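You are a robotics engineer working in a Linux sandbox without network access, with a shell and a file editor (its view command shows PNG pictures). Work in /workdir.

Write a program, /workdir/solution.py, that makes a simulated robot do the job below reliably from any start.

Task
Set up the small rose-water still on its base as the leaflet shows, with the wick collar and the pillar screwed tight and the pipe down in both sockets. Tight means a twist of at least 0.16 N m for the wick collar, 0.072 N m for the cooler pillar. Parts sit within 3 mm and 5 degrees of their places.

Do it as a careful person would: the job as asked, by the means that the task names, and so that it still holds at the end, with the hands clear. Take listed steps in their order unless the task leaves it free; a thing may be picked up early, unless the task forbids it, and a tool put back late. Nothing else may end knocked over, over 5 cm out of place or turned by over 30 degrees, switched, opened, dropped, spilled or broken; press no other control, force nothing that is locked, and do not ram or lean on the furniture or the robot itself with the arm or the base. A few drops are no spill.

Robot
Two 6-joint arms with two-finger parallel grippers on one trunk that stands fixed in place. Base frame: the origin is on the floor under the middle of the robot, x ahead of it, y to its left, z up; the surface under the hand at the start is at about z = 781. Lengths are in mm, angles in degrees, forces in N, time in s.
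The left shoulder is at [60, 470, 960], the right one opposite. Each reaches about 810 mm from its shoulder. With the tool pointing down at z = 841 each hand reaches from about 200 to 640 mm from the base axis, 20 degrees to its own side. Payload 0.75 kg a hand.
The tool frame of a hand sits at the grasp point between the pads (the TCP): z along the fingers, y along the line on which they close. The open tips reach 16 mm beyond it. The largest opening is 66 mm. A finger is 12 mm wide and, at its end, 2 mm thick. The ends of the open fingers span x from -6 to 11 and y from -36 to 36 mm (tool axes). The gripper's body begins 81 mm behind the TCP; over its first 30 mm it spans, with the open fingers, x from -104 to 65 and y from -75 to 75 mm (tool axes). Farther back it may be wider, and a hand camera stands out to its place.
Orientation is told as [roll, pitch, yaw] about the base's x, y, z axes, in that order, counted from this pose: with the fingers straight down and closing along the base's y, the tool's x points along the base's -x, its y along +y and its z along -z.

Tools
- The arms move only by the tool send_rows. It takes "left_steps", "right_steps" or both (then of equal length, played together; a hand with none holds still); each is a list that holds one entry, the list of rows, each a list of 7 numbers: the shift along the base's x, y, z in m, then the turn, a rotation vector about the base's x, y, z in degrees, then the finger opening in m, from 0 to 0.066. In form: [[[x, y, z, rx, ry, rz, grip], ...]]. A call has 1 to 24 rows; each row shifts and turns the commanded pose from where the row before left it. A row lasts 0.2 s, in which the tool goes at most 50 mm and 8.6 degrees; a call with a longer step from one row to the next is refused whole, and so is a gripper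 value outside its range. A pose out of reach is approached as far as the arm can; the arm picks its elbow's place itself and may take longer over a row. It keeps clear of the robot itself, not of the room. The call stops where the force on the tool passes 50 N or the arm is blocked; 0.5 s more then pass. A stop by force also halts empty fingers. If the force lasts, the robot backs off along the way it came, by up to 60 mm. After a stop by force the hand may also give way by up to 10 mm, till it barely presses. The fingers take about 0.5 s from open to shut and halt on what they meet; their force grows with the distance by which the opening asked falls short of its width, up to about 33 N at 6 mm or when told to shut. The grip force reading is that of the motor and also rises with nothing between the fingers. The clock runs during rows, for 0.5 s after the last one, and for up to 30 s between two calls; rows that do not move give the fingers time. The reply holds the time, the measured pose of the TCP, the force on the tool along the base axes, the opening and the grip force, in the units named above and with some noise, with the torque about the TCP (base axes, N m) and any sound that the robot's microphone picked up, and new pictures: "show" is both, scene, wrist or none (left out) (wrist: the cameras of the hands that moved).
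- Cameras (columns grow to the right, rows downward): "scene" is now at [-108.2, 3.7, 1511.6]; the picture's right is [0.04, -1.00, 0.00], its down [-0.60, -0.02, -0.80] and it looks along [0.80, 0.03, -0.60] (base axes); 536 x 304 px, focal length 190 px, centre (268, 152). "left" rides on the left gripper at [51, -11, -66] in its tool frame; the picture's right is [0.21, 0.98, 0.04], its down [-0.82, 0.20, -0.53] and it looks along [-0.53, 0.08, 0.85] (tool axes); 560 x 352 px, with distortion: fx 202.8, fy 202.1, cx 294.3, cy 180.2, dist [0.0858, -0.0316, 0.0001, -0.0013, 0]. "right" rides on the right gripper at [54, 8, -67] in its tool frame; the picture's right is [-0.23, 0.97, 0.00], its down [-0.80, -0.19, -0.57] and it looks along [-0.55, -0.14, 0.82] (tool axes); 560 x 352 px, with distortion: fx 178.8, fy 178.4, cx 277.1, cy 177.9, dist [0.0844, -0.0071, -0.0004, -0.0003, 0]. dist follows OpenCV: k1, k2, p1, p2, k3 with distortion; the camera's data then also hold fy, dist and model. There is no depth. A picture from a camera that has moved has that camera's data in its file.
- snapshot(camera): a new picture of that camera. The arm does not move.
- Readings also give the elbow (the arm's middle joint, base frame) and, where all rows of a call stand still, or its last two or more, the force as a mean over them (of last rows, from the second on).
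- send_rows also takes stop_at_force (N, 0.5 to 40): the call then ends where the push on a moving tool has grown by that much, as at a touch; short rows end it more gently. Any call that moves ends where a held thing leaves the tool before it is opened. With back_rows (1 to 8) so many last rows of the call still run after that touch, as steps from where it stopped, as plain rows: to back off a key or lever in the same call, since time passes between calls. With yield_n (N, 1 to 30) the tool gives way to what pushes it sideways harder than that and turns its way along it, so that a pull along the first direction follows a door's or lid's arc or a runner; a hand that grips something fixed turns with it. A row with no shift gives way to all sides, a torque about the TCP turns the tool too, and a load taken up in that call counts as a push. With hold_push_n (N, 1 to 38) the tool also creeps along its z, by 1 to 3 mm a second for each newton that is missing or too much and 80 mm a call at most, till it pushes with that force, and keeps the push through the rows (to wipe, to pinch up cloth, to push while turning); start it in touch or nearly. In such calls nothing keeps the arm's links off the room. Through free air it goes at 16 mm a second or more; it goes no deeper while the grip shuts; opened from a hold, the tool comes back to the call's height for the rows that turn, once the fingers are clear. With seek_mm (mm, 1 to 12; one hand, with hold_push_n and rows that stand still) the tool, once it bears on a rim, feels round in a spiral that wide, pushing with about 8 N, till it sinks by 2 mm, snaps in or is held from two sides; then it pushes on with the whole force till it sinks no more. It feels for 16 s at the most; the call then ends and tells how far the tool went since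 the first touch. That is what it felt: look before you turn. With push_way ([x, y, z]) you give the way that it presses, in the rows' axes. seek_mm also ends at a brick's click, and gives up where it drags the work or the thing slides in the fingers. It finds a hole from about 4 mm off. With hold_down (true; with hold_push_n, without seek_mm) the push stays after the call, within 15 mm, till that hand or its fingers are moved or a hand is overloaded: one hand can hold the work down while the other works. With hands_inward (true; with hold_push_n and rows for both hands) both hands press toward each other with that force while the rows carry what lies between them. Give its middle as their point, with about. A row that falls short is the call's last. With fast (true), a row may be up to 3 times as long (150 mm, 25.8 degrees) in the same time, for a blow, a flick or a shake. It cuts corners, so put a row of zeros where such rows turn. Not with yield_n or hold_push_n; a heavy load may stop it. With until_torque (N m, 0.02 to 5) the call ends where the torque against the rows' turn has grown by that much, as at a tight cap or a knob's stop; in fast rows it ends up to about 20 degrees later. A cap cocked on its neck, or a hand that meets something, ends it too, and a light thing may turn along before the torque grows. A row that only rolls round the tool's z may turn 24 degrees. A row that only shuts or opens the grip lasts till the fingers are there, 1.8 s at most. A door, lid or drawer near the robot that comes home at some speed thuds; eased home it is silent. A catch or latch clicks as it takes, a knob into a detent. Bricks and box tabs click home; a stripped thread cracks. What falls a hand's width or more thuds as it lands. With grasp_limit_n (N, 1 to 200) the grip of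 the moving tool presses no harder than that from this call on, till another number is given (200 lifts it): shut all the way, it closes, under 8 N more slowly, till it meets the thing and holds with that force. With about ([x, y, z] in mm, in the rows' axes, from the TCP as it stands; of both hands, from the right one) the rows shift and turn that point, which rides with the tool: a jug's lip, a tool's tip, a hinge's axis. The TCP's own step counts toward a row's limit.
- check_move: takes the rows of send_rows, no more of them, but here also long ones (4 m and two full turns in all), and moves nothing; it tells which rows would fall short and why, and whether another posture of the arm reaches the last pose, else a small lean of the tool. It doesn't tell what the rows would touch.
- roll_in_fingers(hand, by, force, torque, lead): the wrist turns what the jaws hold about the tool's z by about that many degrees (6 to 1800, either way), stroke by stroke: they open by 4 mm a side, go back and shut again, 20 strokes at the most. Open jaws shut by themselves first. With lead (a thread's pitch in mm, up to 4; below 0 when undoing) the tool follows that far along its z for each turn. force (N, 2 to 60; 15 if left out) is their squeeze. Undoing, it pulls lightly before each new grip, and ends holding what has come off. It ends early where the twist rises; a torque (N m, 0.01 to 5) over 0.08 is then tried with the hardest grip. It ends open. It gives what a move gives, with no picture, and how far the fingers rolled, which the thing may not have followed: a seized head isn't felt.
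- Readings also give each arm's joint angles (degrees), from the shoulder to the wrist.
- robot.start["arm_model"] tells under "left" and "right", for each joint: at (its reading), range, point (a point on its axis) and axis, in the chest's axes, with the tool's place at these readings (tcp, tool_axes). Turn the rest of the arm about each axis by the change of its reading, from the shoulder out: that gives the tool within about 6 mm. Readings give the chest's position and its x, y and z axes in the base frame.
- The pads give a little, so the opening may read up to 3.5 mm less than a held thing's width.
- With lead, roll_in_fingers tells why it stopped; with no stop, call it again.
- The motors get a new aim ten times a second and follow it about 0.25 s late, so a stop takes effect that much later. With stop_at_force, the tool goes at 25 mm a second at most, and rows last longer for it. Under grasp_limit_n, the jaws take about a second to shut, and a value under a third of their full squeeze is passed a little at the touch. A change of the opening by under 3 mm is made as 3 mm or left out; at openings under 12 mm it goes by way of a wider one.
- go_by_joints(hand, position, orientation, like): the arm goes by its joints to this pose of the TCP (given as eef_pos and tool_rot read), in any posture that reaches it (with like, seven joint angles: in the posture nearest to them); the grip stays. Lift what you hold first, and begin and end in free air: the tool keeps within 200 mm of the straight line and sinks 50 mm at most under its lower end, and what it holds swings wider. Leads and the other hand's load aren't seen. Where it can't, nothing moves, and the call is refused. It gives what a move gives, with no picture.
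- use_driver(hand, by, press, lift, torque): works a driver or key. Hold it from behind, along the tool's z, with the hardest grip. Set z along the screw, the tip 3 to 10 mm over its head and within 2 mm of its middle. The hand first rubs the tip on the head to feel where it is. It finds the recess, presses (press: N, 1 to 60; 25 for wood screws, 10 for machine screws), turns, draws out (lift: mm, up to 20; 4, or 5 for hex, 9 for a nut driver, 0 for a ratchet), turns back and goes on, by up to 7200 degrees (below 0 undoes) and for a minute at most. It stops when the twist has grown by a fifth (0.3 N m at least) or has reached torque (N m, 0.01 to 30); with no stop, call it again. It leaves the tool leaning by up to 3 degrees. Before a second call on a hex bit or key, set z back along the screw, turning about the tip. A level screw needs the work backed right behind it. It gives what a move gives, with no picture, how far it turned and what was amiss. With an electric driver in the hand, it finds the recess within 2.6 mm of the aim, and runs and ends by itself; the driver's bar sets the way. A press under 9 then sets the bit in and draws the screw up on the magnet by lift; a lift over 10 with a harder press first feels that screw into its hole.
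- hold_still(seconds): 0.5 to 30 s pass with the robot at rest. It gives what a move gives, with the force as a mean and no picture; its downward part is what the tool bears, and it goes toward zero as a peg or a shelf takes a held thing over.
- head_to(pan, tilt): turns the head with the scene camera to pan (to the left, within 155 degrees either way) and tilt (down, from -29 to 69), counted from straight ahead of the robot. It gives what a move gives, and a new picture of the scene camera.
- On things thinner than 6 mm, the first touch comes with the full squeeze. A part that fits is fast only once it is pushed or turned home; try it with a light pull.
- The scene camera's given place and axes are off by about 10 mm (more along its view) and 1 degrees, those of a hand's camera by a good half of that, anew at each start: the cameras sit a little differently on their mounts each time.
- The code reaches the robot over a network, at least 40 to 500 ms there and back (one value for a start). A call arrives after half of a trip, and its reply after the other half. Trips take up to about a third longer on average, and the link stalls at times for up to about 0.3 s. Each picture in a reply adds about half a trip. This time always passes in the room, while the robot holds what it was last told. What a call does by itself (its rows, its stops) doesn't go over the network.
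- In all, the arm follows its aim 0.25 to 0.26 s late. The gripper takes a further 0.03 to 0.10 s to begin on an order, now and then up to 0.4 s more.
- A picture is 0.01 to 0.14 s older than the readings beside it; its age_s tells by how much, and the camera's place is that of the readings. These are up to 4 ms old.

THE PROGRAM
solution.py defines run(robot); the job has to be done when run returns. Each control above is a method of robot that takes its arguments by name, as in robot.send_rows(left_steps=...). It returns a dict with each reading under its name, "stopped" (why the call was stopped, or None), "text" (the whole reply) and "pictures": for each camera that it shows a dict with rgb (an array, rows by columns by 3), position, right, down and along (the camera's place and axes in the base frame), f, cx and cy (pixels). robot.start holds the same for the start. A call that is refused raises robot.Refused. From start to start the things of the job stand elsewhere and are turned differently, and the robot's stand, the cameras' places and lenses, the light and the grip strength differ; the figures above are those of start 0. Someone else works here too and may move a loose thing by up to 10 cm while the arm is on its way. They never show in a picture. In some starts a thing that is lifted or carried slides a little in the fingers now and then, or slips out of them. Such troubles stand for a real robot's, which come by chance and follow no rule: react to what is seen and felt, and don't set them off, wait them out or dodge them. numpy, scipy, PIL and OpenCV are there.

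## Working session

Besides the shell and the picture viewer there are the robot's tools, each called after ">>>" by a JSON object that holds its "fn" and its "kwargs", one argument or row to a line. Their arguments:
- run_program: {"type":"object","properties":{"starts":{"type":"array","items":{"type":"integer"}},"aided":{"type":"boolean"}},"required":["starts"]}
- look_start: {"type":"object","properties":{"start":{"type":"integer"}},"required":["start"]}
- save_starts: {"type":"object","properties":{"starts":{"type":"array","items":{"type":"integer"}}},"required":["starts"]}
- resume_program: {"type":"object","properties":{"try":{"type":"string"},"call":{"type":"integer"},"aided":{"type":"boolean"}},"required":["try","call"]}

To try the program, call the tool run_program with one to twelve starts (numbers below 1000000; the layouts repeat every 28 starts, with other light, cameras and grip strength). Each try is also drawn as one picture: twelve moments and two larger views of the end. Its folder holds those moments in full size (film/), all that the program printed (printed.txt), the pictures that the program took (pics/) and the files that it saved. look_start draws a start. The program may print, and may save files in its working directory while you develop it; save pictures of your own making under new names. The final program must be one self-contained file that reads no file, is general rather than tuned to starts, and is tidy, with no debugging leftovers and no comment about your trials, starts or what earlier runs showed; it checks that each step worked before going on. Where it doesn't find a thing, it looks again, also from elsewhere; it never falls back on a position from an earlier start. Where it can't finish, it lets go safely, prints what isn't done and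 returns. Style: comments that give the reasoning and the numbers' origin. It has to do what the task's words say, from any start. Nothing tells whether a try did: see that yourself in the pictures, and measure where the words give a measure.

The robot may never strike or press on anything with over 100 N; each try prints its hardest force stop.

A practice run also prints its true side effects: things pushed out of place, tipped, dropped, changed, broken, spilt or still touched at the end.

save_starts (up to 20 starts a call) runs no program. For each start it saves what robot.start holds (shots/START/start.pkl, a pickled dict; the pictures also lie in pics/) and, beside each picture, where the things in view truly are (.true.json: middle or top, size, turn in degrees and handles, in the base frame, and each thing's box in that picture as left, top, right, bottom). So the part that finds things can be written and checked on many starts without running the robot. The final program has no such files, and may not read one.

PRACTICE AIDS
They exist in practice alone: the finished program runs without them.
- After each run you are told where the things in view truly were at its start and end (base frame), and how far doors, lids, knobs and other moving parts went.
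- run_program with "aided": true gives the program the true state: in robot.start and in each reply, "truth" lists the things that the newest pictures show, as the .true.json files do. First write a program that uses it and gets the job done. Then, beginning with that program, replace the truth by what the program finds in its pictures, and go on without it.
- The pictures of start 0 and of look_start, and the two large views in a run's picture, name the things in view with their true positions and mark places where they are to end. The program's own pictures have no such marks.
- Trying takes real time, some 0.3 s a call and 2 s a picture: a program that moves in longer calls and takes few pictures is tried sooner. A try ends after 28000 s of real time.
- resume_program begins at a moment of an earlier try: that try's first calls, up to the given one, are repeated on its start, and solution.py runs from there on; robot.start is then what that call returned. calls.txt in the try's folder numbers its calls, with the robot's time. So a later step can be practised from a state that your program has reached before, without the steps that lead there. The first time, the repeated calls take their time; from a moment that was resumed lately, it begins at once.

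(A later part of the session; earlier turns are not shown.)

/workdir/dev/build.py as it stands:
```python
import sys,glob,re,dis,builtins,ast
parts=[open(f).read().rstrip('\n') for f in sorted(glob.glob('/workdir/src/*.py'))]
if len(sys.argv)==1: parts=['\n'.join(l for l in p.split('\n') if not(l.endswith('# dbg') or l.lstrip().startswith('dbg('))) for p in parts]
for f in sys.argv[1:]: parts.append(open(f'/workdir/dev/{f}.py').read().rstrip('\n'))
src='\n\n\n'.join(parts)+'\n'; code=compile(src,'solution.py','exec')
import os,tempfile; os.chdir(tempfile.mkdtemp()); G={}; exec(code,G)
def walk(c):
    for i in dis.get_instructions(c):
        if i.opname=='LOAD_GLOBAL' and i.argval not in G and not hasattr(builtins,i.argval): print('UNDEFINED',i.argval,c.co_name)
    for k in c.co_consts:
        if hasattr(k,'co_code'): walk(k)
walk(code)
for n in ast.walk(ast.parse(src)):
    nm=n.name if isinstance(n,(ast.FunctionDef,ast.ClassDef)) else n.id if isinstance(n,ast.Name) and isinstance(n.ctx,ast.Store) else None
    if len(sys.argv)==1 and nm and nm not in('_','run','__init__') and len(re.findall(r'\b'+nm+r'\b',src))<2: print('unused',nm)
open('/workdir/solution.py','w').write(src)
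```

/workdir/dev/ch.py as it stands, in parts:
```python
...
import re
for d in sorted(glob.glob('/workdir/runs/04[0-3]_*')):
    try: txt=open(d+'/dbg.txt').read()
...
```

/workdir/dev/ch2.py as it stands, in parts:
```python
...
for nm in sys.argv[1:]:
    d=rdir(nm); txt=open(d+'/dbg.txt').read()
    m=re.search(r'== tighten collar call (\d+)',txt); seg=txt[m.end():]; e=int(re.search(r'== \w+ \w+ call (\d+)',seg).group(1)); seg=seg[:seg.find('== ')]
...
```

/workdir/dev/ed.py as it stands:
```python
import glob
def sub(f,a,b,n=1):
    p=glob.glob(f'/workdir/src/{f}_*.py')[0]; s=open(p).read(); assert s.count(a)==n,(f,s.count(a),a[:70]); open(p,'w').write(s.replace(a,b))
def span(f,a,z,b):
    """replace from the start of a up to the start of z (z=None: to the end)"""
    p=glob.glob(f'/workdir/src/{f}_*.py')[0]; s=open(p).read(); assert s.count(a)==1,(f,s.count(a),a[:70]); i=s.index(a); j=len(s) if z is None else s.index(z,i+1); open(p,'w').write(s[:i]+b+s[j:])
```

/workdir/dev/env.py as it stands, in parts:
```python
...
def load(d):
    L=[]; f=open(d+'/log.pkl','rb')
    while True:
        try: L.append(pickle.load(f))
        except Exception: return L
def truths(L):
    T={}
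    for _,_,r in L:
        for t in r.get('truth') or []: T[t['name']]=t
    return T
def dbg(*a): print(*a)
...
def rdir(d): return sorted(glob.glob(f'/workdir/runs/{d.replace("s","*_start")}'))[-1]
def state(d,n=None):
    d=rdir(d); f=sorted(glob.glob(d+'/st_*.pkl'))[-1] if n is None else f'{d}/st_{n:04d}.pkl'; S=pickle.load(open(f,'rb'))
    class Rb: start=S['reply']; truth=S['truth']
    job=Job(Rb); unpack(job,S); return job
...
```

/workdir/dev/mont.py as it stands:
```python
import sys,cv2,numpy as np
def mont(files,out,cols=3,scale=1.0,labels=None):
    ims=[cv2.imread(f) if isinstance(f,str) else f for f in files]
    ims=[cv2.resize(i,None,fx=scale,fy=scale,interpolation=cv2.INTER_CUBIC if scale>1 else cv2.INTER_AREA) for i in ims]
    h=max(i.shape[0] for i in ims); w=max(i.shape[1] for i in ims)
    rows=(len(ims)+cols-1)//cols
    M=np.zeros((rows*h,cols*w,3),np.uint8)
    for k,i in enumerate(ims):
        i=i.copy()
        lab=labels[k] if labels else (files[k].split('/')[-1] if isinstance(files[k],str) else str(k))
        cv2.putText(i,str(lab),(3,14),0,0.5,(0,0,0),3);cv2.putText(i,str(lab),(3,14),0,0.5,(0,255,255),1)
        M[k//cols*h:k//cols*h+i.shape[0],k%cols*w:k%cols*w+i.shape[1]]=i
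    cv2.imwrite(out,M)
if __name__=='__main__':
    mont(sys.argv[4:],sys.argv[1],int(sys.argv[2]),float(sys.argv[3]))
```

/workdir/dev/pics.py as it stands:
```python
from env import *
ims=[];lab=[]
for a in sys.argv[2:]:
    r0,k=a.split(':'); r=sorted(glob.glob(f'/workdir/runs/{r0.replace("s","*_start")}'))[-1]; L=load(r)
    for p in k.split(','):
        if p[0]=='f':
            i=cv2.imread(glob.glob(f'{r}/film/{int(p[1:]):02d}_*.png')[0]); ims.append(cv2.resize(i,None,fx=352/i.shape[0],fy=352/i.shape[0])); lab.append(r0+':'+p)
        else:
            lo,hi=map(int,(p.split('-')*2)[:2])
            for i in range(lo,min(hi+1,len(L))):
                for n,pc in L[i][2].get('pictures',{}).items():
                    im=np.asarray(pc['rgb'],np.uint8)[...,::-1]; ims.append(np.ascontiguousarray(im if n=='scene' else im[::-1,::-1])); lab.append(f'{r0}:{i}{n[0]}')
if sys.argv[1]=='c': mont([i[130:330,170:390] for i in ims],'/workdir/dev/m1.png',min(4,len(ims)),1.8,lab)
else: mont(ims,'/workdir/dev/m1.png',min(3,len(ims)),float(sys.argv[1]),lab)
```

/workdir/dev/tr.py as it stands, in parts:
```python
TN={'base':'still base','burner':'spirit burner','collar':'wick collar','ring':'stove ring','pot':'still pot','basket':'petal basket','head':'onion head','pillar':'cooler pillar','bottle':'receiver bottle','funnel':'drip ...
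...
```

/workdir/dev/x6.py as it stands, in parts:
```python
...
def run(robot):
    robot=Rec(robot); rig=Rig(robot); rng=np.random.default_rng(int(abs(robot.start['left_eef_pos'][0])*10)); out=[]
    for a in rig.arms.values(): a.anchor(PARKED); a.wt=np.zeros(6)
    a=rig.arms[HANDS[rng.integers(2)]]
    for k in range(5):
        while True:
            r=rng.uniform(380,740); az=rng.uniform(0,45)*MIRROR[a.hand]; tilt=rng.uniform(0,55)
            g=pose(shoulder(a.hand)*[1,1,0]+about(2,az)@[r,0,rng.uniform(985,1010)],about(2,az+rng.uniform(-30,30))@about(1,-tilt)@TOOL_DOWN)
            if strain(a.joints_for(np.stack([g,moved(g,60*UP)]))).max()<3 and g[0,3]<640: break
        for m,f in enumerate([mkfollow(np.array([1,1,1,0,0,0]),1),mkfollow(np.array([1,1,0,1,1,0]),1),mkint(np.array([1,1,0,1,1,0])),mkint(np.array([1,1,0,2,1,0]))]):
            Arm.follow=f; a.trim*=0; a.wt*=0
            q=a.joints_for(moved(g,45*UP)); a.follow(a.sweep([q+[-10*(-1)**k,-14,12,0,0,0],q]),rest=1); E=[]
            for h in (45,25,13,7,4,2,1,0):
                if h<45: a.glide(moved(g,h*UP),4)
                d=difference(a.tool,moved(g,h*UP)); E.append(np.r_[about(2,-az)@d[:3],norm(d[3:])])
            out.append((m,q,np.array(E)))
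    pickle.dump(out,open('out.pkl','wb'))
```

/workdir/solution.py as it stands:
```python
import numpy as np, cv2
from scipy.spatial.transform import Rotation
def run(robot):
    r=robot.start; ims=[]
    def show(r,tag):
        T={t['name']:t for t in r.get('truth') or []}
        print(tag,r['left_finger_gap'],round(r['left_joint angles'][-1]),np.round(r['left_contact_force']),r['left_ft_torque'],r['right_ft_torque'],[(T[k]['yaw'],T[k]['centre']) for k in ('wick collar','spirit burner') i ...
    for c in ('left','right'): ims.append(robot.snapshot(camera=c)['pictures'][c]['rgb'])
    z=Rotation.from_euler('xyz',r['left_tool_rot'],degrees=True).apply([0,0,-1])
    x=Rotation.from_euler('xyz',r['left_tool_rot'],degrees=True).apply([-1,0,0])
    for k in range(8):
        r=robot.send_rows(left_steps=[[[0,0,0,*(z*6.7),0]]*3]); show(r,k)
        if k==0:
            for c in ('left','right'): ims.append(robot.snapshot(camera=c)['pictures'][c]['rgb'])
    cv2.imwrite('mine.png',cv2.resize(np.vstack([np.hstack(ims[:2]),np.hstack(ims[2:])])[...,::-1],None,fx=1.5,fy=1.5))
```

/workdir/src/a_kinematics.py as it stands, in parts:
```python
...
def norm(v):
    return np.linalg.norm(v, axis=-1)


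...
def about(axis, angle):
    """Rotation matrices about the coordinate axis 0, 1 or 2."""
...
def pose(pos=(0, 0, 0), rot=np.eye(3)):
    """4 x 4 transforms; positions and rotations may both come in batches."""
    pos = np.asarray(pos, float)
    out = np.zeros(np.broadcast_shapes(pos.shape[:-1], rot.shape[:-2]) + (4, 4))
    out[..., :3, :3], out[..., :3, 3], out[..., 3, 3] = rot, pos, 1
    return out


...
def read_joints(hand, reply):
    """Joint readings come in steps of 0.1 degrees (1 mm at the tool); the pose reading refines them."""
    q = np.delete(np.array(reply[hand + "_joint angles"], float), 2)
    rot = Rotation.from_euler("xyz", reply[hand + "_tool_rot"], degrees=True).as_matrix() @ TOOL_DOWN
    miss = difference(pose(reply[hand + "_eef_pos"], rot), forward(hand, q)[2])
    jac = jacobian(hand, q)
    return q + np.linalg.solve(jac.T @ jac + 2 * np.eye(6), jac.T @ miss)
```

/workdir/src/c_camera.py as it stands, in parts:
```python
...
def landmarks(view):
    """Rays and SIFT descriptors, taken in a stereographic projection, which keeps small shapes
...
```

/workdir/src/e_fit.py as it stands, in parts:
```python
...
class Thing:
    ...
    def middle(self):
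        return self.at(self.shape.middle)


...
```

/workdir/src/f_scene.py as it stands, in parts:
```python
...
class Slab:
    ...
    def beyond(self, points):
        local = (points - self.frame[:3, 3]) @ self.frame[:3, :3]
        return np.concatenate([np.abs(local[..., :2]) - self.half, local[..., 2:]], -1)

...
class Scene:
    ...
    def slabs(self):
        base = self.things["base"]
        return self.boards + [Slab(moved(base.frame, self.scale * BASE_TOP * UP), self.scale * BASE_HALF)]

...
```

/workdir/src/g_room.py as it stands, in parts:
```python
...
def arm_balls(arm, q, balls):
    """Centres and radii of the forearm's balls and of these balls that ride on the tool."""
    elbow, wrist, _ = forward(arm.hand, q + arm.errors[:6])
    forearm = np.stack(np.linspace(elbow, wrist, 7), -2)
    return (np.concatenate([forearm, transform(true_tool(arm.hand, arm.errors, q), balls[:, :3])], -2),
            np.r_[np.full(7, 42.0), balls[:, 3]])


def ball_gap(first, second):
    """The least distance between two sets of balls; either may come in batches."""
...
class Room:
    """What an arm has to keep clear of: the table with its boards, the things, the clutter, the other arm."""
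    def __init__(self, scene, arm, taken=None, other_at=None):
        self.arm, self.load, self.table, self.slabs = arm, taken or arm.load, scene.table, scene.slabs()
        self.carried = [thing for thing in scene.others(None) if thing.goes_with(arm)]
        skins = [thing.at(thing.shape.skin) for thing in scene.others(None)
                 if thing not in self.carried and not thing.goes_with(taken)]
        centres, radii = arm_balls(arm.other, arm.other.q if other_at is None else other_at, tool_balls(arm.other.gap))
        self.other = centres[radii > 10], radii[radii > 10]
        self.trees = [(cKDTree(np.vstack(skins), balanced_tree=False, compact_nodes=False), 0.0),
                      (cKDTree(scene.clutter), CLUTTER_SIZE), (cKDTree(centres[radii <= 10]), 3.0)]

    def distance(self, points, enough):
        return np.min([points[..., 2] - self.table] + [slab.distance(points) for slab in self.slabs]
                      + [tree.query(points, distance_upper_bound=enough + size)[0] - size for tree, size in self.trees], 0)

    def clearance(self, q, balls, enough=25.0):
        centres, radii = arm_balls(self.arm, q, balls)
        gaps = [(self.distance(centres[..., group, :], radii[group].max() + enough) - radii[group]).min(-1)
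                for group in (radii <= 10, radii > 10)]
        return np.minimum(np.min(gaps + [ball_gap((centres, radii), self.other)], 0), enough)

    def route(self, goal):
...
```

View /workdir/dev/m1.png

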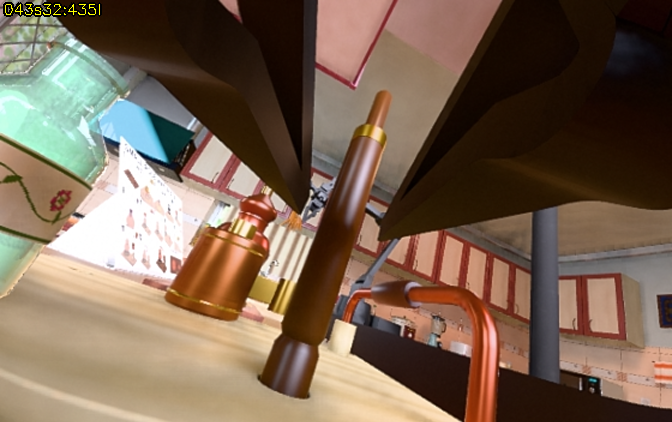

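```bash
cd /workdir/dev && python3 - <<'EOF'
from env import *
L=load(rdir('043s32')); T=truths(L[:430]); T2=truths(L)
for k,t in T.items():
    if 'centre' in t and norm(np.array(t['centre'][:2])-[450,480])<260: print(k,t['centre'],t['size'],t['yaw'],'->',T2[k]['centre'])
job=state('043s32',428); c=job.scene.clutter; print(c[norm(c[:,:2]-[450,480])<200].round())
print(L[439][2]['text'][:600])
EOF
ls ../runs/043_start32/film; python3 pics.py 1.0 043s32:441-470
```

```text
receiver bottle [503.0, 375.0, 833.0] [40.0, 40.0, 74.0] 62.0 -> [485.0, -181.0, 824.0]
cooler drum [434.0, 237.0, 828.0] [55.0, 92.0, 85.0] 90.0 -> [502.0, -180.0, 939.0]
swan neck pipe [330.0, 295.0, 820.0] [174.0, 18.0, 81.0] 90.0 -> [479.0, -100.0, 1007.0]
cooler pillar [401.0, 365.0, 859.0] [17.0, 17.0, 159.0] 98.0 -> [539.0, -179.0, 874.0]
still cooler board [439.0, 294.0, 799.0] [227.0, 284.0, 47.0] 90.0 -> [436.0, 292.0, 799.0]
00_0s.png
01_73s.png
02_132s.png
03_188s.png
04_294s.png
05_453s.png
06_699s.png
07_909s.png
08_1124s.png
09_1320s.png
10_1627s.png
11_1891s.pngTraceback (most recent call last):
  File "<stdin>", line 4, in <module>
KeyError: 'size'
```

View /workdir/dev/m1.png

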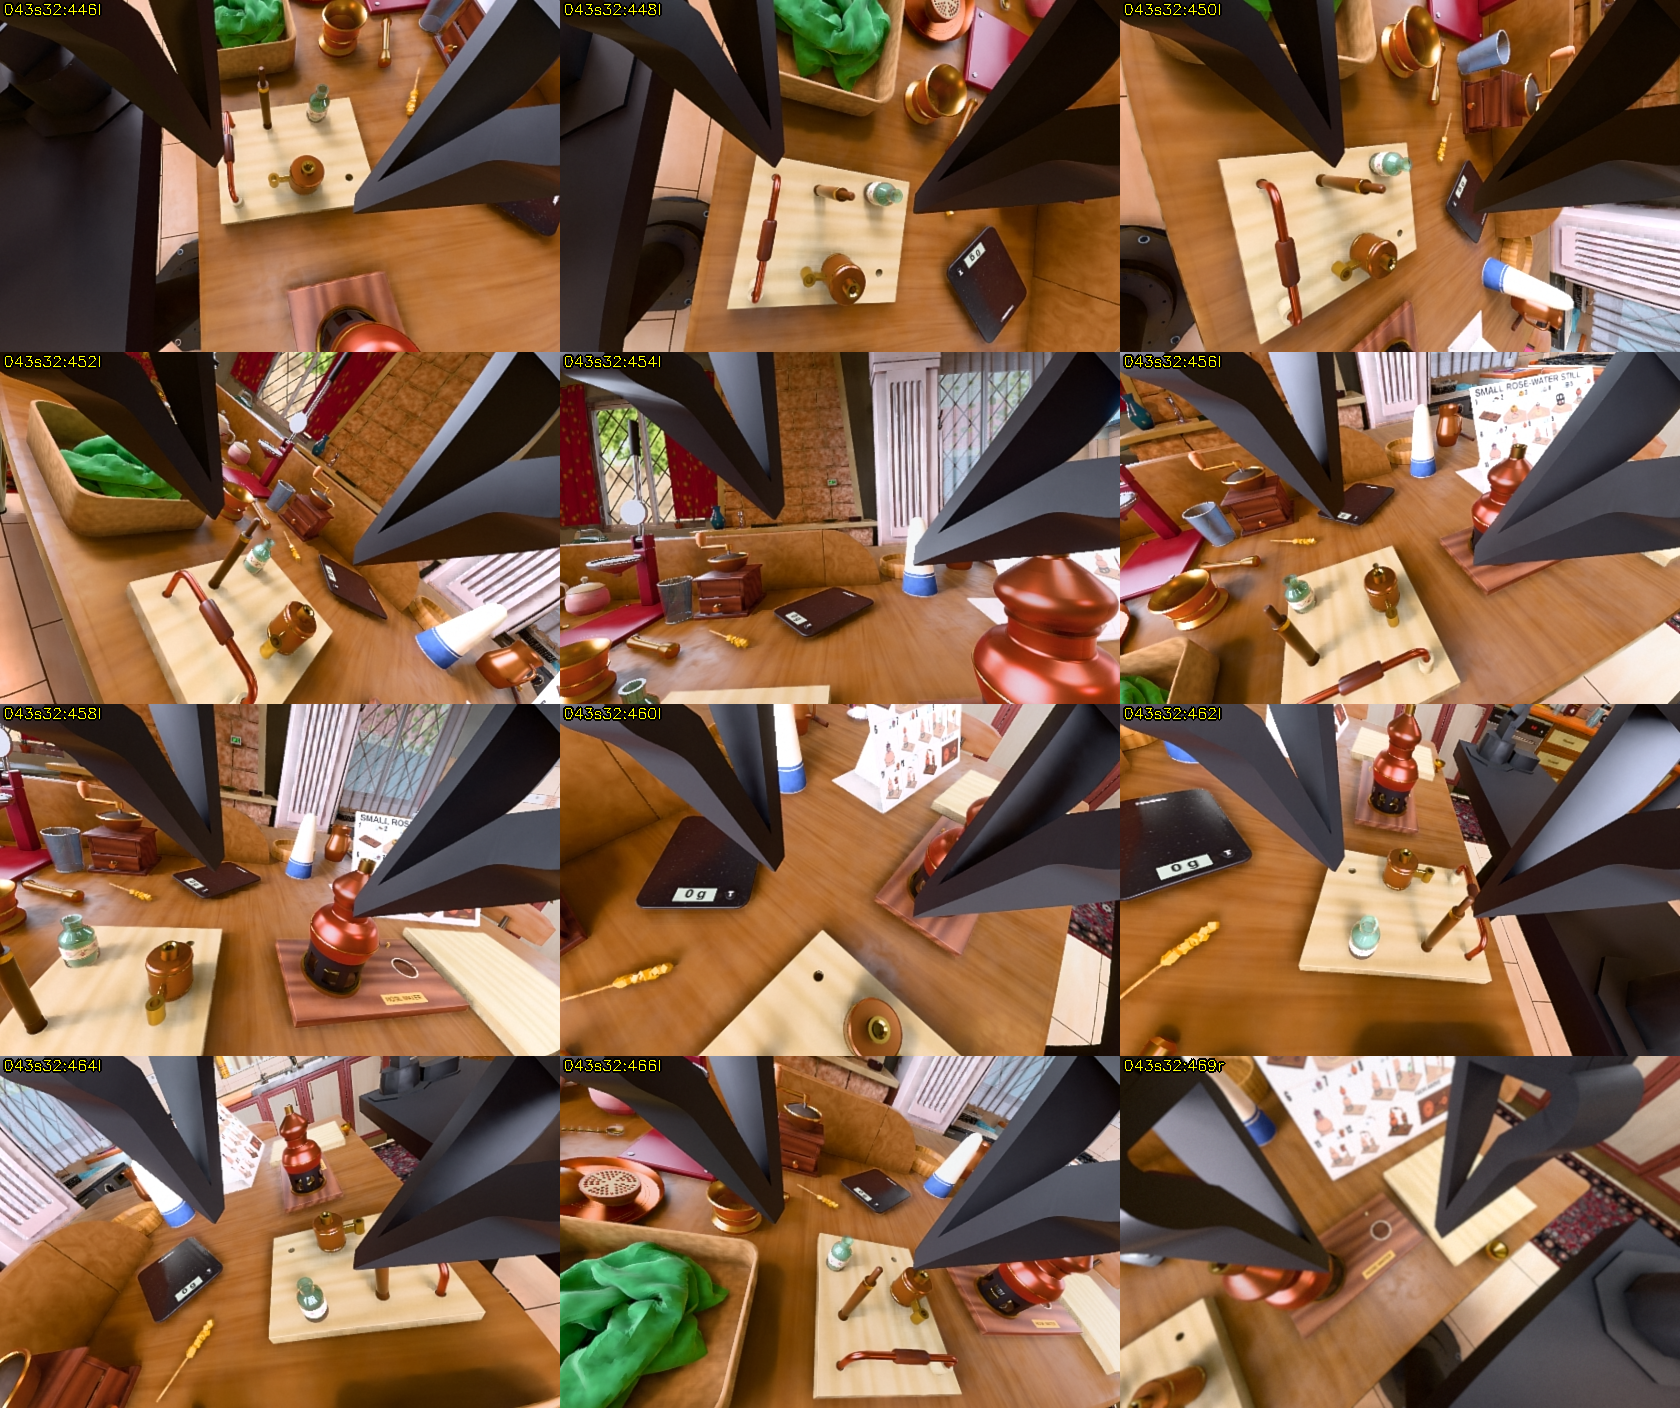

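```bash
cd /workdir/dev && cat > cl.py <<'EOF'
from env import *
job=state('043s32',428); c=job.scene.clutter; print(c[norm(c[:,:2]-[400,520])<130].round().tolist())
seen=set()
for d in sorted(glob.glob('/workdir/runs/04[0-3]_*')):
    nm=d.split('/')[-1].replace('_start','s')
    if not glob.glob(d+'/st_*'): continue
    n0=int(sorted(glob.glob(d+'/st_*'))[0][-8:-4]); job=state(nm,n0); sc=job.scene; L=load(d)
    if nm=='043s32': print([(k,t.get('centre') or t.get('top'),t.get('size')) for k,t in truths(L[:14]).items() if k not in TN.values()])
    worst=[]; marks={int(l.split()[-3]):l.split()[1:3] for l in open(d+'/dbg.txt') if l.startswith('== ') and l.split()[1]!='end'}; cur=None; W={}
    for i,(n,a,r) in enumerate(L):
        cur=' '.join(marks.get(i,[])) or cur
        if 'left_eef_pos' not in r: continue
        for arm in job.arms:
            C,R=arm_balls(arm,read_joints(arm.hand,r),HAND_BALLS)
            out=np.min([norm(np.maximum(s.beyond(C)[:,:2],0)) for s in sc.slabs()],0)+R
            out=np.where((C[:,0]<sc.things['base'].middle[0]+60)&(np.abs(C[:,1])<400),0,out)
            v=np.minimum(out-50,sc.table+120-(C[:,2]-R)).max()
            W[cur]=max(W.get(cur,0),v)
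    print(nm,{k:round(v) for k,v in W.items() if v>0})
EOF
python3 cl.py
```

```text
[]
040s14 {'seat drum': 84, 'recover drum': 76}
040s16 {}
040s17 {'seat pillar': 52, 'seat bottle': 49, 'seat funnel': 14}
040s2 {'seat burner': 25, 'seat basket': 33, 'seat head': 35, 'seat drum': 30}
040s20 {'seat pillar': 15, 'tighten pillar': 5, 'seat bottle': 7, 'seat drum': 67}
040s24 {'seat ring': 24, 'seat funnel': 3}
040s3 {}
040s5 {}
041s11 {'seat burner': 15, 'seat pillar': 40}
041s12 {'seat bottle': 27}
041s14 {'seat pipe': 50}
041s15 {}
041s16 {'seat bottle': 23}
041s17 {'seat pillar': 53, 'seat bottle': 34, 'seat funnel': 19}
041s20 {'seat burner': 7, 'seat collar': 25, 'seat pillar': 14, 'seat bottle': 7}
041s21 {'seat pillar': 63, 'seat funnel': 4}
041s5 {}
041s6 {}
042s1 {'seat collar': 8, 'seat pillar': 12}
042s10 {}
042s16 {'seat bottle': 20}
042s19 {'seat burner': 29, 'seat pillar': 3, 'seat bottle': 3, 'seat pipe': 18}
042s2 {'seat basket': 33, 'seat head': 34, 'seat bottle': 22, 'seat drum': 28}
042s22 {}
042s23 {}
042s25 {'seat pillar': 9, 'seat bottle': 39, 'seat pipe': 40}
042s26 {}
042s8 {'seat collar': 7}
043s28 {'seat collar': 4}
043s31 {'seat burner': 22, 'recover burner': 22}
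[('still cooler board', [439.0, 294.0, 799.0], [227.0, 284.0, 47.0]), ('still pot board', [458.0, -394.0, 787.0], [242.0, 294.0, 22.0]), ('small green t-shirt', [379.0, 657.0, 810.0], None), ('small wicker basket', [373.0, 656.0, 813.0], [270.0, 220.0, 75.0]), ('kitchen scale tare button', [735.0, 237.0, 795.0], None), ('leaflet', [764.0, -378.0, 908.0], [420.0, 193.0, 265.0]), ('saffron mortar', [599.0, 579.0, 810.0], [96.0, 91.0, 68.0])]
043s32 {'seat pillar': 67, 'recover pillar': 57, 'seat bottle': 7}
043s35 {'seat burner': 1}
043s37 {'seat collar': 8, 'seat pillar': 14, 'seat bottle': 8}
043s41 {'seat collar': 75, 'seat pipe': 50}
043s44 {'seat bottle': 21}
043s52 {'seat burner': 17, 'seat collar': 19, 'seat ring': 25, 'seat pillar': 14, 'seat bottle': 35, 'seat funnel': 1, 'seat pipe': 29, 'recover pipe': 29}
043s55 {}
```

```bash
cd /workdir/dev && cat > cl2.py <<'EOF'
from env import *
seen=set()
for d in sorted(glob.glob('/workdir/runs/04[0-3]_*')):
    s=int(d.split('start')[-1])%28
    if s in seen or not glob.glob(d+'/st_*'): continue
    seen.add(s); nm=d.split('/')[-1].replace('_start','s')
    job=state(nm,int(sorted(glob.glob(d+'/st_*'))[0][-8:-4])); sc=job.scene; T=state(nm).rig.robot.truth; o=[]
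    for k,t in T.items():
        if k in TN.values() or 'board' in k or not t.get('size') or 'centre' not in t: continue
        g=np.mgrid[-.5:.51:.1,-.5:.51:.1].reshape(2,-1).T*t['size'][:2]; P=np.c_[g,np.zeros(len(g))]@about(2,t.get('yaw',0)).T+t['centre']
        out=np.min([norm(np.maximum(sl.beyond(P)[:,:2],0)) for sl in sc.slabs()],0); p=P[out.argmin()]
        if out.min()<220: o.append(f"{k.split()[-1]} d{out.min():.0f} h{t['centre'][2]+t['size'][2]/2-sc.table:.0f} at{p[0]:.0f},{p[1]:.0f} n{(cKDTree(P[:,:2]).query(sc.clutter[:,:2])[0]<25).sum()}")
    print(s,'; '.join(o))
EOF
python3 cl2.py
```

```text
14 leaflet d75 h265 at722,-115 n326; stick d45 h16 at654,570 n0; mortar d198 h68 at522,761 n0; pestle d184 h83 at632,753 n0; loaf d210 h228 at835,275 n0; basket d154 h75 at313,701 n0; scale d79 h18 at690,548 n0; mill d194 h168 at765,685 n0
16 basket d85 h77 at447,620 n0; leaflet d71 h267 at765,-105 n246; mortar d63 h70 at522,643 n0; pestle d141 h85 at644,675 n0; stick d177 h18 at772,561 n0
17 basket d144 h77 at410,578 n4; leaflet d74 h267 at667,-244 n196; mortar d173 h70 at655,563 n0; scale d124 h20 at771,156 n0; pestle d206 h84 at790,559 n0; stick d158 h18 at826,454 n0
2 stick d137 h15 at699,567 n0; mortar d161 h67 at534,688 n0; basket d163 h74 at450,662 n0; leaflet d31 h264 at813,-348 n312; pestle d207 h82 at647,721 n0; scale d97 h17 at733,353 n0
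20 mortar d97 h73 at519,690 n0; pestle d184 h87 at649,729 n0; basket d100 h80 at453,666 n0; scale d121 h23 at760,428 n2; leaflet d81 h270 at813,-111 n221
24 leaflet d58 h268 at613,-462 n336; basket d64 h78 at572,579 n0; mortar d52 h71 at642,579 n0; pestle d147 h86 at776,573 n0; stick d154 h19 at815,428 n0; scale d86 h21 at767,265 n0
3 leaflet d71 h266 at735,-357 n254; mortar d106 h68 at546,666 n0; pestle d186 h83 at679,686 n0; basket d102 h76 at476,653 n0; scale d150 h18 at727,353 n0
5 mortar d33 h70 at619,562 n0; leaflet d59 h266 at747,-160 n230; basket d77 h76 at305,606 n0; stick d119 h18 at749,538 n0; scale d144 h20 at774,422 n0; pestle d150 h84 at702,661 n0
11 leaflet d57 h268 at666,-114 n412; mortar d141 h72 at573,627 n0; pestle d170 h86 at653,639 n0; basket d145 h78 at449,612 n0; scale d101 h22 at709,304 n0; stick d195 h20 at776,482 n0
12 basket d94 h76 at502,557 n0; leaflet d38 h266 at724,-200 n217; stick d102 h17 at879,307 n0; mortar d95 h69 at758,498 n0; pestle d146 h83 at898,493 n0
15 mortar d109 h71 at512,549 n0; leaflet d50 h268 at698,-216 n265; pestle d184 h86 at659,618 n0; basket d152 h78 at457,585 n0; stick d119 h19 at716,390 n0; scale d162 h21 at781,221 n0
21 mortar d101 h69 at585,456 n0; basket d165 h76 at461,510 n0; leaflet d70 h266 at670,-263 n325; pestle d210 h84 at664,541 n0; stick d163 h17 at711,417 n0; scale d125 h19 at697,280 n0
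6 basket d105 h74 at591,597 n0; leaflet d87 h264 at765,-235 n171; stick d49 h14 at782,500 n0; mortar d99 h66 at733,603 n0; scale d87 h16 at836,309 n0; pestle d124 h81 at796,610 n0
1 basket d165 h74 at234,554 n0; leaflet d40 h264 at699,-232 n277; stick d94 h16 at670,427 n0; mortar d177 h68 at522,597 n0; scale d158 h18 at753,247 n0; pestle d213 h83 at654,622 n0
10 leaflet d64 h268 at744,-302 n245; stick d63 h18 at653,609 n0; pestle d139 h85 at647,786 n0; scale d104 h20 at707,484 n0; loaf d201 h230 at846,240 n0; basket d94 h78 at251,721 n0; mortar d128 h70 at573,790 n0
19 basket d116 h76 at458,597 n0; leaflet d41 h266 at760,-408 n192; mortar d104 h68 at569,623 n0; pestle d142 h83 at656,646 n0; scale d57 h18 at720,320 n0; stick d136 h16 at730,527 n0
22 basket d145 h78 at688,514 n10; mortar d168 h71 at751,533 n1; leaflet d41 h268 at616,-547 n284; stick d109 h19 at876,403 n0; scale d115 h21 at874,149 n5; pestle d173 h85 at891,490 n0
23 basket d126 h78 at413,510 n7; leaflet d53 h269 at705,-357 n202; mortar d146 h72 at701,500 n0; stick d152 h20 at858,308 n0; scale d120 h22 at811,161 n0; pestle d194 h87 at835,501 n0
25 leaflet d26 h267 at679,-87 n315; mortar d139 h70 at551,659 n0; pestle d211 h85 at684,676 n0; basket d80 h77 at416,643 n0; scale d51 h20 at702,340 n0; stick d126 h18 at765,541 n0
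26 leaflet d59 h266 at681,-487 n160; basket d126 h76 at502,606 n0; mortar d147 h69 at725,587 n0; stick d92 h17 at889,412 n0; scale d125 h19 at876,160 n0; pestle d168 h84 at860,580 n0
8 leaflet d69 h267 at679,-383 n369; mortar d150 h70 at606,634 n0; basket d135 h76 at360,637 n0; stick d108 h18 at697,571 n0; scale d132 h20 at755,299 n0; pestle d187 h85 at740,637 n0
0 basket d116 h75 at644,466 n9; leaflet d67 h265 at735,-278 n197; mortar d110 h68 at713,462 n0; scale d118 h18 at824,174 n0; stick d170 h16 at872,348 n0; pestle d176 h83 at848,451 n0
4 basket d91 h74 at312,498 n0; leaflet d56 h264 at659,-497 n238; mortar d123 h68 at554,530 n0; scale d111 h18 at697,234 n0; stick d109 h16 at694,357 n0; pestle d169 h82 at689,541 n0
7 basket d127 h76 at329,579 n0; leaflet d67 h267 at695,-453 n281; pestle d163 h85 at684,618 n0; scale d98 h20 at741,275 n0; stick d147 h18 at786,432 n0; mortar d192 h70 at602,653 n0
9 basket d91 h79 at294,527 n0; leaflet d43 h270 at751,-118 n231; mortar d169 h73 at578,643 n0; stick d56 h21 at685,459 n0; pestle d145 h88 at663,619 n0; scale d99 h23 at745,332 n0
13 leaflet d38 h264 at738,-113 n334; mortar d183 h67 at608,747 n0; basket d178 h74 at540,737 n0; scale d166 h17 at784,544 n0; stick d194 h15 at796,635 n0
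27 basket d183 h77 at475,644 n0; leaflet d88 h268 at730,-112 n284; pestle d210 h85 at674,682 n0; mortar d197 h70 at637,675 n0; scale d122 h20 at747,450 n0; stick d175 h18 at786,535 n0
```

```bash
cd /workdir/dev
sed -n 1,32p ../src/a_kinematics.py; python3 - <<'EOF'
from ed import *
sub('g','''                      (cKDTree(scene.clutter), CLUTTER_SIZE), (cKDTree(centres[radii <= 10]), 3.0)]
''','''                      (cKDTree(scene.clutter), CLUTTER_SIZE), (cKDTree(centres[radii <= 10]), 3.0)]
        corners = np.array([(slab.frame @ [*slab.half * (x, y), 0, 1])[:2]
                            for slab in self.slabs for x in (-1, 1) for y in (-1, 1)])
        self.fence = ConvexHull(np.vstack([corners, corners * [0, 1]])).equations       # round the kit and the robot
''')
sub('g','''        return np.minimum(np.min(gaps + [ball_gap((centres, radii), self.other)], 0), enough)
''','''        # Beside and behind the kit stand baskets and bowls, some 80 mm high, that are too plain to give landmarks.
        # The hand's body keeps away from there, but as that is a guess, it never quite bars a pose.
        body = centres[..., radii > 10, :]
        outside = (body[..., :2] @ self.fence[:, :2].T + self.fence[:, 2]).max(-1)
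        guess = (np.maximum(65 - outside, body[..., 2] - self.table - 80) - radii[radii > 10]).min(-1)
        gaps += [np.maximum(guess, 3 + guess / 50), ball_gap((centres, radii), self.other)]
        return np.minimum(np.min(gaps, 0), enough)
''')
EOF
cat mock.py
```

```text
from collections import Counter
from contextlib import suppress
from copy import copy
from functools import cached_property, lru_cache, partial
from itertools import chain, islice

import cv2
import numpy as np
from scipy import ndimage, sparse
from scipy.linalg import block_diag
from scipy.sparse.csgraph import connected_components
from scipy.spatial import cKDTree
from scipy.spatial.transform import Rotation

# ======================================================================================
# Geometry and the arms' kinematics (mm and degrees throughout)
# ======================================================================================

HANDS = ("left", "right")
MIRROR = {"left": -1.0, "right": 1.0}     # joints 1, 4 and 6 of the left arm count the other way
UP = np.array([0.0, 0.0, 1.0])
TOOL_DOWN = np.diag([-1.0, 1.0, -1.0])    # the tool's axes at roll = pitch = yaw = 0
# Link sizes as robot.start["arm_model"] gives them; the upper arm has a 60 mm dog-leg.
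UPPER_ARM = np.array([59.6, 0.0, 300.0])
FOREARM = 300.0
WRIST_TO_TCP = 199.9
# The joints' ranges, less the 3 to 5 degrees that the robot keeps off their ends, and short of a straight elbow or wrist.
JOINT_RANGE = np.array([[-170, -100, 16, -170, 5, -170], [170, 67.5, 173, 170, 122, 170]])
RANDOM = np.random.default_rng(0)


def norm(v):
"""offline kinematic mock: python3 mock.py LAYOUT[:drop1,drop2[:seed]] ...  (runs /workdir/solution.py built with rec)"""
import sys,os,time,traceback
sys.path.insert(0,'/workdir/dev'); from tab import truth as layout
os.makedirs(f'/tmp/mock{os.getpid()}',exist_ok=True); os.chdir(f'/tmp/mock{os.getpid()}')
exec(compile(open('/workdir/solution.py').read(),'/workdir/solution.py','exec'))
EDG={}
def picture_edges(rgb): return EDG[int(rgb[0,0,0])+256*int(rgb[0,0,1])]
Arm.lag=lambda s,q: s.trim[0]+s.drag*(s.trim[1]-s.trim[0])
def make_scene(s):
    T=layout(s)
    for d in glob.glob(f'/workdir/runs/03*_start{s}/log.pkl')[:1]:
        f=open(d,'rb')
        for _ in range(12): T={**{t['name']:t for t in pickle.load(f)[2].get('truth',[])},**T}
    sc=Scene(); sc.things={n:tthing(n,T) for n in ('base',*SEATS)}; sc.scale=sc.things['base'].scale; sc.things['base'].frame=moved(sc.things['base'].frame,2*UP); sc.table=sc.things['base'].frame[2,3]
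    for n,g in (('still pot board',('pot','ring','head','burner','basket')),('still cooler board',('pillar','bottle','drum','pipe','collar'))):
        sc.boards.append(Slab(pose([*T[n]['centre'][:2],sc.table+22],about(2,T[n]['yaw'])),np.array(T[n]['size'][:2])/2) if n in T else Slab(pose([*np.mean([sc.things[k].middle[:2] for k in g],0),sc.table+22]),np.array([140,110])))
    sc.front=min(t.middle[0] for t in sc.things.values()); sc.clutter=np.zeros((1,3)); return sc
class Hand:
    def __init__(s,h): s.hand=h; s.frame=forward(h,PARKED)[2]; s.gap=66.; s.on=None; s.off=np.zeros(3)
    def goes_with(s,o): return s is o
class Mock:
    class Refused(Exception): pass
    def __init__(s,lay,drops,seed):
        s.sc=make_scene(lay); s.H={h:Hand(h) for h in HANDS}; s.t=0.; s.drops=drops; s.rng=np.random.default_rng(seed); s.wait=s.rng.integers(1,9); s.T={h:np.zeros(3) for h in HANDS}
        st=pickle.load(open(f'/workdir/shots/{lay}/start.pkl','rb')); s.pic=st['pictures']; s.br={h:View(h,st).bracket for h in HANDS}; s.start=s.reply()
    def reply(s,cams=(),stopped=None):
        r=dict(time_s=round(s.t,1),stopped=stopped,text='',pictures={})
        for h,a in s.H.items():
            r|={h+'_eef_pos':a.frame[:3,3].tolist(),h+'_tool_rot':Rotation.from_matrix(a.frame[:3,:3]@TOOL_DOWN).as_euler('xyz',degrees=True).tolist(),h+'_joint angles':np.insert(backward(h,a.frame),2,0).tolist(),h+'_finger_gap':round(a.gap,1),h+'_grip_force':0,h+'_contact_force':[0,0,0],h+'_ft_torque':s.T[h].tolist()}
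        for c in cams:
            F=s.H[c].frame@s.br[c]; k=len(EDG)%60000; rgb=np.zeros((352,560,3),np.uint8); rgb[0,0,:2]=k%256,k//256
            r['pictures'][c]=dict(s.pic[c],rgb=rgb,position=F[:3,3],right=F[:3,0],down=F[:3,1],along=F[:3,2]); v=View(c,r); ts=[Thing(t.name,t.frame,t.scale) for t in s.sc.things.values()]
            a=s.rng.uniform(0,7,900); P=[s.rng.uniform(0,[560,352],(900,2))]; N=[np.c_[np.cos(a),np.sin(a)]]
            for t in ts:
                l,n,w=visible_outline(t,v,[o for o in ts if o is not t]); m=(np.sin(l@[.2,.13,.3])<.7); P.append(v.pixels(t.at(l[m]))); N.append(n[m])
            P,N=np.vstack(P),np.vstack(N); P=np.vstack([P+d*N[:,::-1]*[1,-1] for d in(-1,0,1)]); EDG[k]=(P+s.rng.normal(0,.2,P.shape),np.tile(N,(3,1)),np.full(len(P),10.))
            if k>80: EDG[k-80]=None
        return r
    def snapshot(s,camera): return s.reply([camera])
    def head_to(s,**k): return s.reply()
    def go_by_joints(s,hand,position,orientation,like): s.H[hand].frame=pose(position,Rotation.from_euler('xyz',orientation,degrees=True).as_matrix()@TOOL_DOWN); return s.reply()
    def send_rows(s,show=None,grasp_limit_n=None,**steps):
        sc=s.sc; stopped=None
        for k,(rows,) in steps.items():
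            a=s.H[k[:-6]]; o=s.H['left' if a.hand=='right' else 'right']; assert 0<len(rows)<=24; s.T[a.hand]=np.zeros(3)
            for r in map(np.array,rows):
                assert norm(r[:3])<=.05 and norm(r[3:6])<=8.6 and 0<=r[6]<=.066; s.t+=.2
                t=a.on if a.on and a.on.name!='base' else None
                if t and t.carrier is a and SEATS[t.name].thread and norm(r[3:6])>3 and np.all(np.abs(np.subtract(sc.misfit(t.name),[0,SEATS[t.name].thread,0]))<[2,3,4]): t.ride_on(sc.things[SEATS[t.name].parent]); t.frame=sc.seat(t.name)@pose(SEATS[t.name].thread*UP)
                a.frame=pose(a.frame[:3,3]+1000*r[:3]-a.off,turn(r[3:6])@a.frame[:3,:3]); assert backward(a.hand,a.frame)[2]>12; a.off=np.zeros(3)
                if t and t.carrier is a and SEATS[t.name].thread and sc.misfit(t.name)[0]<3 and -15<sc.misfit(t.name)[1]<SEATS[t.name].thread: a.off=(SEATS[t.name].thread-sc.misfit(t.name)[1])*t.frame[:3,2]; a.frame=moved(a.frame,a.off)
                if t and SEATS[t.name].thread and sc.seated(t.name):
                    h=max(sc.misfit(t.name)[1]+r[3:6]@t.frame[:3,2]*SEATS[t.name].pitch/360,0); t.frame=sc.seat(t.name)@pose(h*UP); s.T[a.hand]=.3*t.frame[:3,2]*(h<1e-6)
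                if r[6]==0 and not a.on and a.gap>0:
                    g,a.gap=a.gap,0.
                    for t in sc.others(sc.things['base']) if s.t>40 else sc.others(None):
                        p=transform(inverse(a.frame),t.at(t.shape.skin)); p=p[(abs(p[:,0]-2.5)<5)&(abs(p[:,2]-6)<10)&(abs(p[:,1])<g/2+1)]
                        if len(p) and max(np.ptp(p[:,1]),4)>a.gap: a.gap=max(np.ptp(p[:,1]),4); a.on=t
                    if a.on and a.on.name=='collar' and sc.seated('collar') and not o.on: a.on=sc.things['burner']
                    if a.on and not(a.on.name!='base' and SEATS[a.on.name].thread and sc.seated(a.on.name)): a.on.ride_on(a)
                elif r[6]>0:
                    a.gap=1000*r[6]; t,a.on=a.on,None
                    if t and t.name=='base': t.ride_on(None); t.frame=pose([*t.frame[:2,3],sc.table],about(2,heading(t.frame[:3,0])))
                    if t and t.carrier is a:
                        t.ride_on(None); b,h,an=sc.misfit(t.name)
                        if o.on and o.on.goes_with(t): o.on=t; t.ride_on(o)
                        elif b<2.5 and h<SEATS[t.name].depth+2 and an<6: t.ride_on(sc.things[SEATS[t.name].parent]); t.frame=sc.seat(t.name)@pose(SEATS[t.name].thread*UP)
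            t=a.on
            if t and t.carrier is a and s.drops and t.name==s.drops[0] and norm(np.array(rows)[:,:3]).sum()>.02:
                s.wait-=2
                if s.wait<=0:
                    s.drops.pop(0); s.wait=s.rng.integers(1,9); a.on=None; a.gap=0.; t.ride_on(None); stopped='the held thing left the tool'; st=lying_turns(t.shape)
                    while True:
                        R=about(2,s.rng.uniform(0,360))@st[s.rng.integers(len(st))]; xy=s.rng.normal(t.middle[:2],80)[None]; p=sc.ground(xy,.6*t.shape.radius)[0]; e=t.scale*(t.shape.skin[::5]-t.shape.middle)@R.T; p=p-e[:,2].min()*UP
                        if xy[0,0]>sc.front and sc.ground(xy,.6*t.shape.radius)[0,2]==sc.ground(xy,-10)[0,2] and cKDTree(np.vstack([x.at(x.shape.skin[::3]) for x in sc.others(t) if x.name!='base'])).query(p+e)[0].min()>8: break
                    t.frame=pose(p,R)@pose(-t.scale*t.shape.middle); print('   DROP',t.name,p.round(),angle_between(R[:,2],UP).round())
        s.t+=.7; return s.reply([k[:-6] for k in steps] if show else (),stopped)
for arg in sys.argv[1:]:
    lay,drops,seed=(arg.split(':')+['','0'][arg.count(':'):])[:3]; t0=time.time(); _dbg=open(f'/tmp/mock_{arg}.txt','w'); print('##',arg)
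    def ex(job):
        job.scene=make_scene(int(lay))
        if os.environ.get('FROM'):
            for sc in (job.scene,m.sc):
                for n in list(SEATS)[:list(SEATS).index(os.environ['FROM'])]: sc.things[n].frame=sc.seat(n); sc.things[n].ride_on(sc.things[SEATS[n].parent])
            job.tight={n for n in ('collar','pillar') if sc.seated(n)}; job.burner_tried=True
        if os.environ.get('FLIP'): p=job.scene.things['pipe']; p.frame=p.frame@pose(rot=about(2,180))
        for a in job.arms: job.rig.snapshot(a.hand)
    Job.explore=ex; Rec.put=lambda *a:0
    try: m=Mock(int(lay),[d for d in drops.split(',') if d],int(seed)); run(m); print('  ',round(m.t),'sim s',round(time.time()-t0),'s',__import__('resource').getrusage(0).ru_maxrss//1024,'MB; not home:',[n for n in SEATS if not m.sc.seated(n) or m.sc.misfit(n)[1]>.1],flush=True)
    except Exception: print(''.join(traceback.format_exc().splitlines(True)[-8:]),flush=True)
```

```bash
cd /workdir && sed -i 's/^from scipy.spatial import cKDTree$/from scipy.spatial import ConvexHull, cKDTree/' src/a_kinematics.py && grep -c fence src/g_room.py && python3 dev/build.py rec && (OMP_NUM_THREADS=1 timeout 560 python3 dev/mock.py 4 17 2 > /tmp/mA.txt 2>&1 & OMP_NUM_THREADS=1 timeout 560 python3 dev/mock.py 13 21 24 > /tmp/mB.txt 2>&1; wait); cat /tmp/mA.txt /tmp/mB.txt
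```

```text
2
## 4
Starting over with the drum: the fingers have missed the drum.
The still is set up.
   1312 sim s 92 s 525 MB; not home: []
## 17
The still is set up.
   1261 sim s 83 s 526 MB; not home: []
## 2
The still is set up.
   1430 sim s 78 s 526 MB; not home: []
## 13
The still is set up.
   1293 sim s 81 s 549 MB; not home: []
## 21
The still is set up.
   1322 sim s 83 s 559 MB; not home: []
## 24
The still is set up.
   1216 sim s 71 s 559 MB; not home: []
```

```bash
cd /workdir && grep -A12 "== seat drum" /tmp/mock_4.txt | cut -c1-150 | head -30; for s in 4 17 2 13 21 24; do echo $s $(grep -h "^[a-z]* [0-9.]* \[(" /tmp/mock_$s.txt | sed "s/'left'/L/g; s/'right'/R/g; s/[(),]//g" | tr '\n' ' '); done; cat dev/build.py
```

```text
== seat drum call 704 t 1007.6
  meet 6.9 [389.  98. 965.] 16.0
drum 31.9 [('left', 21, 60), ('right', 55, 60)]
   check drum 0.74 1255 [-0. -0.  0. -0. -0. -0.]
   check drum 0.76 1329 [ 0.  0. -0.  0.  0. -0.]
   approach [-0.  0.  0.  0. -0.  0.] [0, 0, 0]
   grip 20.9 21.1 0
   inhand drum 0.76 1172 [ 0. -0. -0. -0.  0. -0.]
  meet 6.8 [388. -96. 998.] 13.0
   inhand drum 0.76 1172 [-0.  0.  0. -0. -0.  0.]
   check drum 0.79 1059 [-0.  0. -0.  0. -0.  0.]
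   check drum 0.76 941 [-0.  -0.   0.   0.   0.   0.1]
   approach [ 0. -0. -0. -0. -0. -0.] [0, 0, 0]
--
== seat drum call 759 t 1101.5
  meet 6.5 [348. 143. 981.] 15.0
drum 28.9 [('left', 21, 60), ('right', 55, 50)]
  meet 6.0 [350.  85. 876.] 21.0
   inhand drum 0.76 1172 [-0.   0.   0.  -0.1  0.  -0. ]
   check drum 0.8 1146 [ 0.  -0.   0.  -0.1 -0.  -0.1]
   check drum 0.77 1036 [-0.  0.  0.  0.  0. -0.]
   approach [-0.  0.  0. -0.  0. -0.] [0, 0, 0]
   grip 54.9 55.1 0
   inhand drum 0.8 709 [-0. -0. -0.  0. -0. -0.]
   vantage [-16.  24.   4.] 0.6 1.0
   inhand drum 0.79 709 [ 0.  0. -0. -0.  0. -0.]
   check base 0.86 625 [-0.   0.  -0.  -0.   0.  -0.1]
4 burner 1.6 [R 49 15] burner 39.2 [L 49 25 R 49 110] collar 4.1 [L 28 0] burner 34.4 [R 49 110 L 49 30] ring 0.1 [R 4 15] pot 0.5 [R 55 30] basket 0.8 [R 11 30] head 1.7 [R 21 35] pillar 30.2 [L 16 50 R 16 70] bottle 1.0 [L 39 30] bottle 0.8 [R 39 20] funnel 0.0 [R 41 0] drum 31.9 [L 21 60 R 55 60] drum 28.9 [L 21 60 R 55 50] pipe 6.4 [L 17 57]
17 burner 2.0 [R 51 25] burner 37.8 [L 51 25 R 51 110] collar 5.5 [L 29 5] burner 38.0 [R 51 110 L 51 25] ring 1.8 [R 4 35] pot 5.0 [R 57 50] basket 2.2 [R 11 45] head 2.8 [R 22 45] pillar 29.3 [L 17 50 R 17 70] bottle 12.3 [L 41 55] funnel 54.9 [L 2 45 R 42 90] drum 31.9 [L 22 30 R 57 90] pipe 2.2 [L 18 52]
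2 burner 17.1 [R 28 55] burner 39.2 [L 49 25 R 49 110] collar 3.1 [L 28 0] burner 37.7 [R 49 110 L 49 30] ring 0.0 [R 4 0] ring 0.0 [L 4 5] pot 16.6 [R 55 50] pot 0.2 [L 55 20] basket 17.9 [R 11 60] head 16.5 [R 21 70] pillar 30.6 [L 16 50 R 16 70] bottle 11.9 [L 21 50] funnel 7.7 [R 41 45] drum 12.3 [L 21 60] pipe 5.1 [L 17 48]
13 burner 1.4 [L 51 10] collar 5.3 [R 29 15] burner 40.0 [L 51 25 R 51 110] collar 3.4 [L 29 5] burner 38.6 [R 51 110 L 51 25] ring 0.0 [L 4 0] pot 0.2 [L 57 15] basket 0.4 [L 11 25] head 0.4 [L 22 25] pillar 2.7 [R 17 50] bottle 1.6 [R 41 30] funnel 1.9 [L 42 45] drum 3.9 [R 22 50] pipe 18.8 [R 18 69]
21 burner 2.8 [R 52 20] burner 38.2 [L 52 25 R 52 110] collar 2.7 [L 30 0] burner 35.8 [R 52 110 L 52 25] ring 0.1 [R 4 15] pot 0.5 [R 58 30] basket 1.4 [R 12 30] head 1.4 [R 22 35] pillar 29.2 [L 17 50 R 17 70] bottle 0.4 [L 42 25] bottle 0.6 [R 42 20] funnel 0.0 [R 43 0] drum 33.4 [L 22 50 R 58 65] pipe 40.0 [L 18 81 R 18 46]
24 burner 4.6 [R 51 40] burner 37.5 [L 51 25 R 51 110] collar 2.8 [L 29 0] burner 35.4 [R 51 110 L 51 25] ring 16.9 [R 4 50] pot 25.8 [R 57 60] basket 5.2 [R 11 50] head 3.9 [R 22 55] pillar 10.8 [L 17 65] bottle 3.6 [L 41 50] funnel 3.3 [L 42 50] drum 31.5 [L 22 30 R 57 85] pipe 13.6 [L 18 50]
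import sys,glob,re,dis,builtins,ast
parts=[open(f).read().rstrip('\n') for f in sorted(glob.glob('/workdir/src/*.py'))]
if len(sys.argv)==1: parts=['\n'.join(l for l in p.split('\n') if not(l.endswith('# dbg') or l.lstrip().startswith('dbg('))) for p in parts]
for f in sys.argv[1:]: parts.append(open(f'/workdir/dev/{f}.py').read().rstrip('\n'))
src='\n\n\n'.join(parts)+'\n'; code=compile(src,'solution.py','exec')
import os,tempfile; os.chdir(tempfile.mkdtemp()); G={}; exec(code,G)
def walk(c):
    for i in dis.get_instructions(c):
        if i.opname=='LOAD_GLOBAL' and i.argval not in G and not hasattr(builtins,i.argval): print('UNDEFINED',i.argval,c.co_name)
    for k in c.co_consts:
        if hasattr(k,'co_code'): walk(k)
walk(code)
for n in ast.walk(ast.parse(src)):
    nm=n.name if isinstance(n,(ast.FunctionDef,ast.ClassDef)) else n.id if isinstance(n,ast.Name) and isinstance(n.ctx,ast.Store) else None
    if len(sys.argv)==1 and nm and nm not in('_','run','__init__') and len(re.findall(r'\b'+nm+r'\b',src))<2: print('unused',nm)
open('/workdir/solution.py','w').write(src)
```

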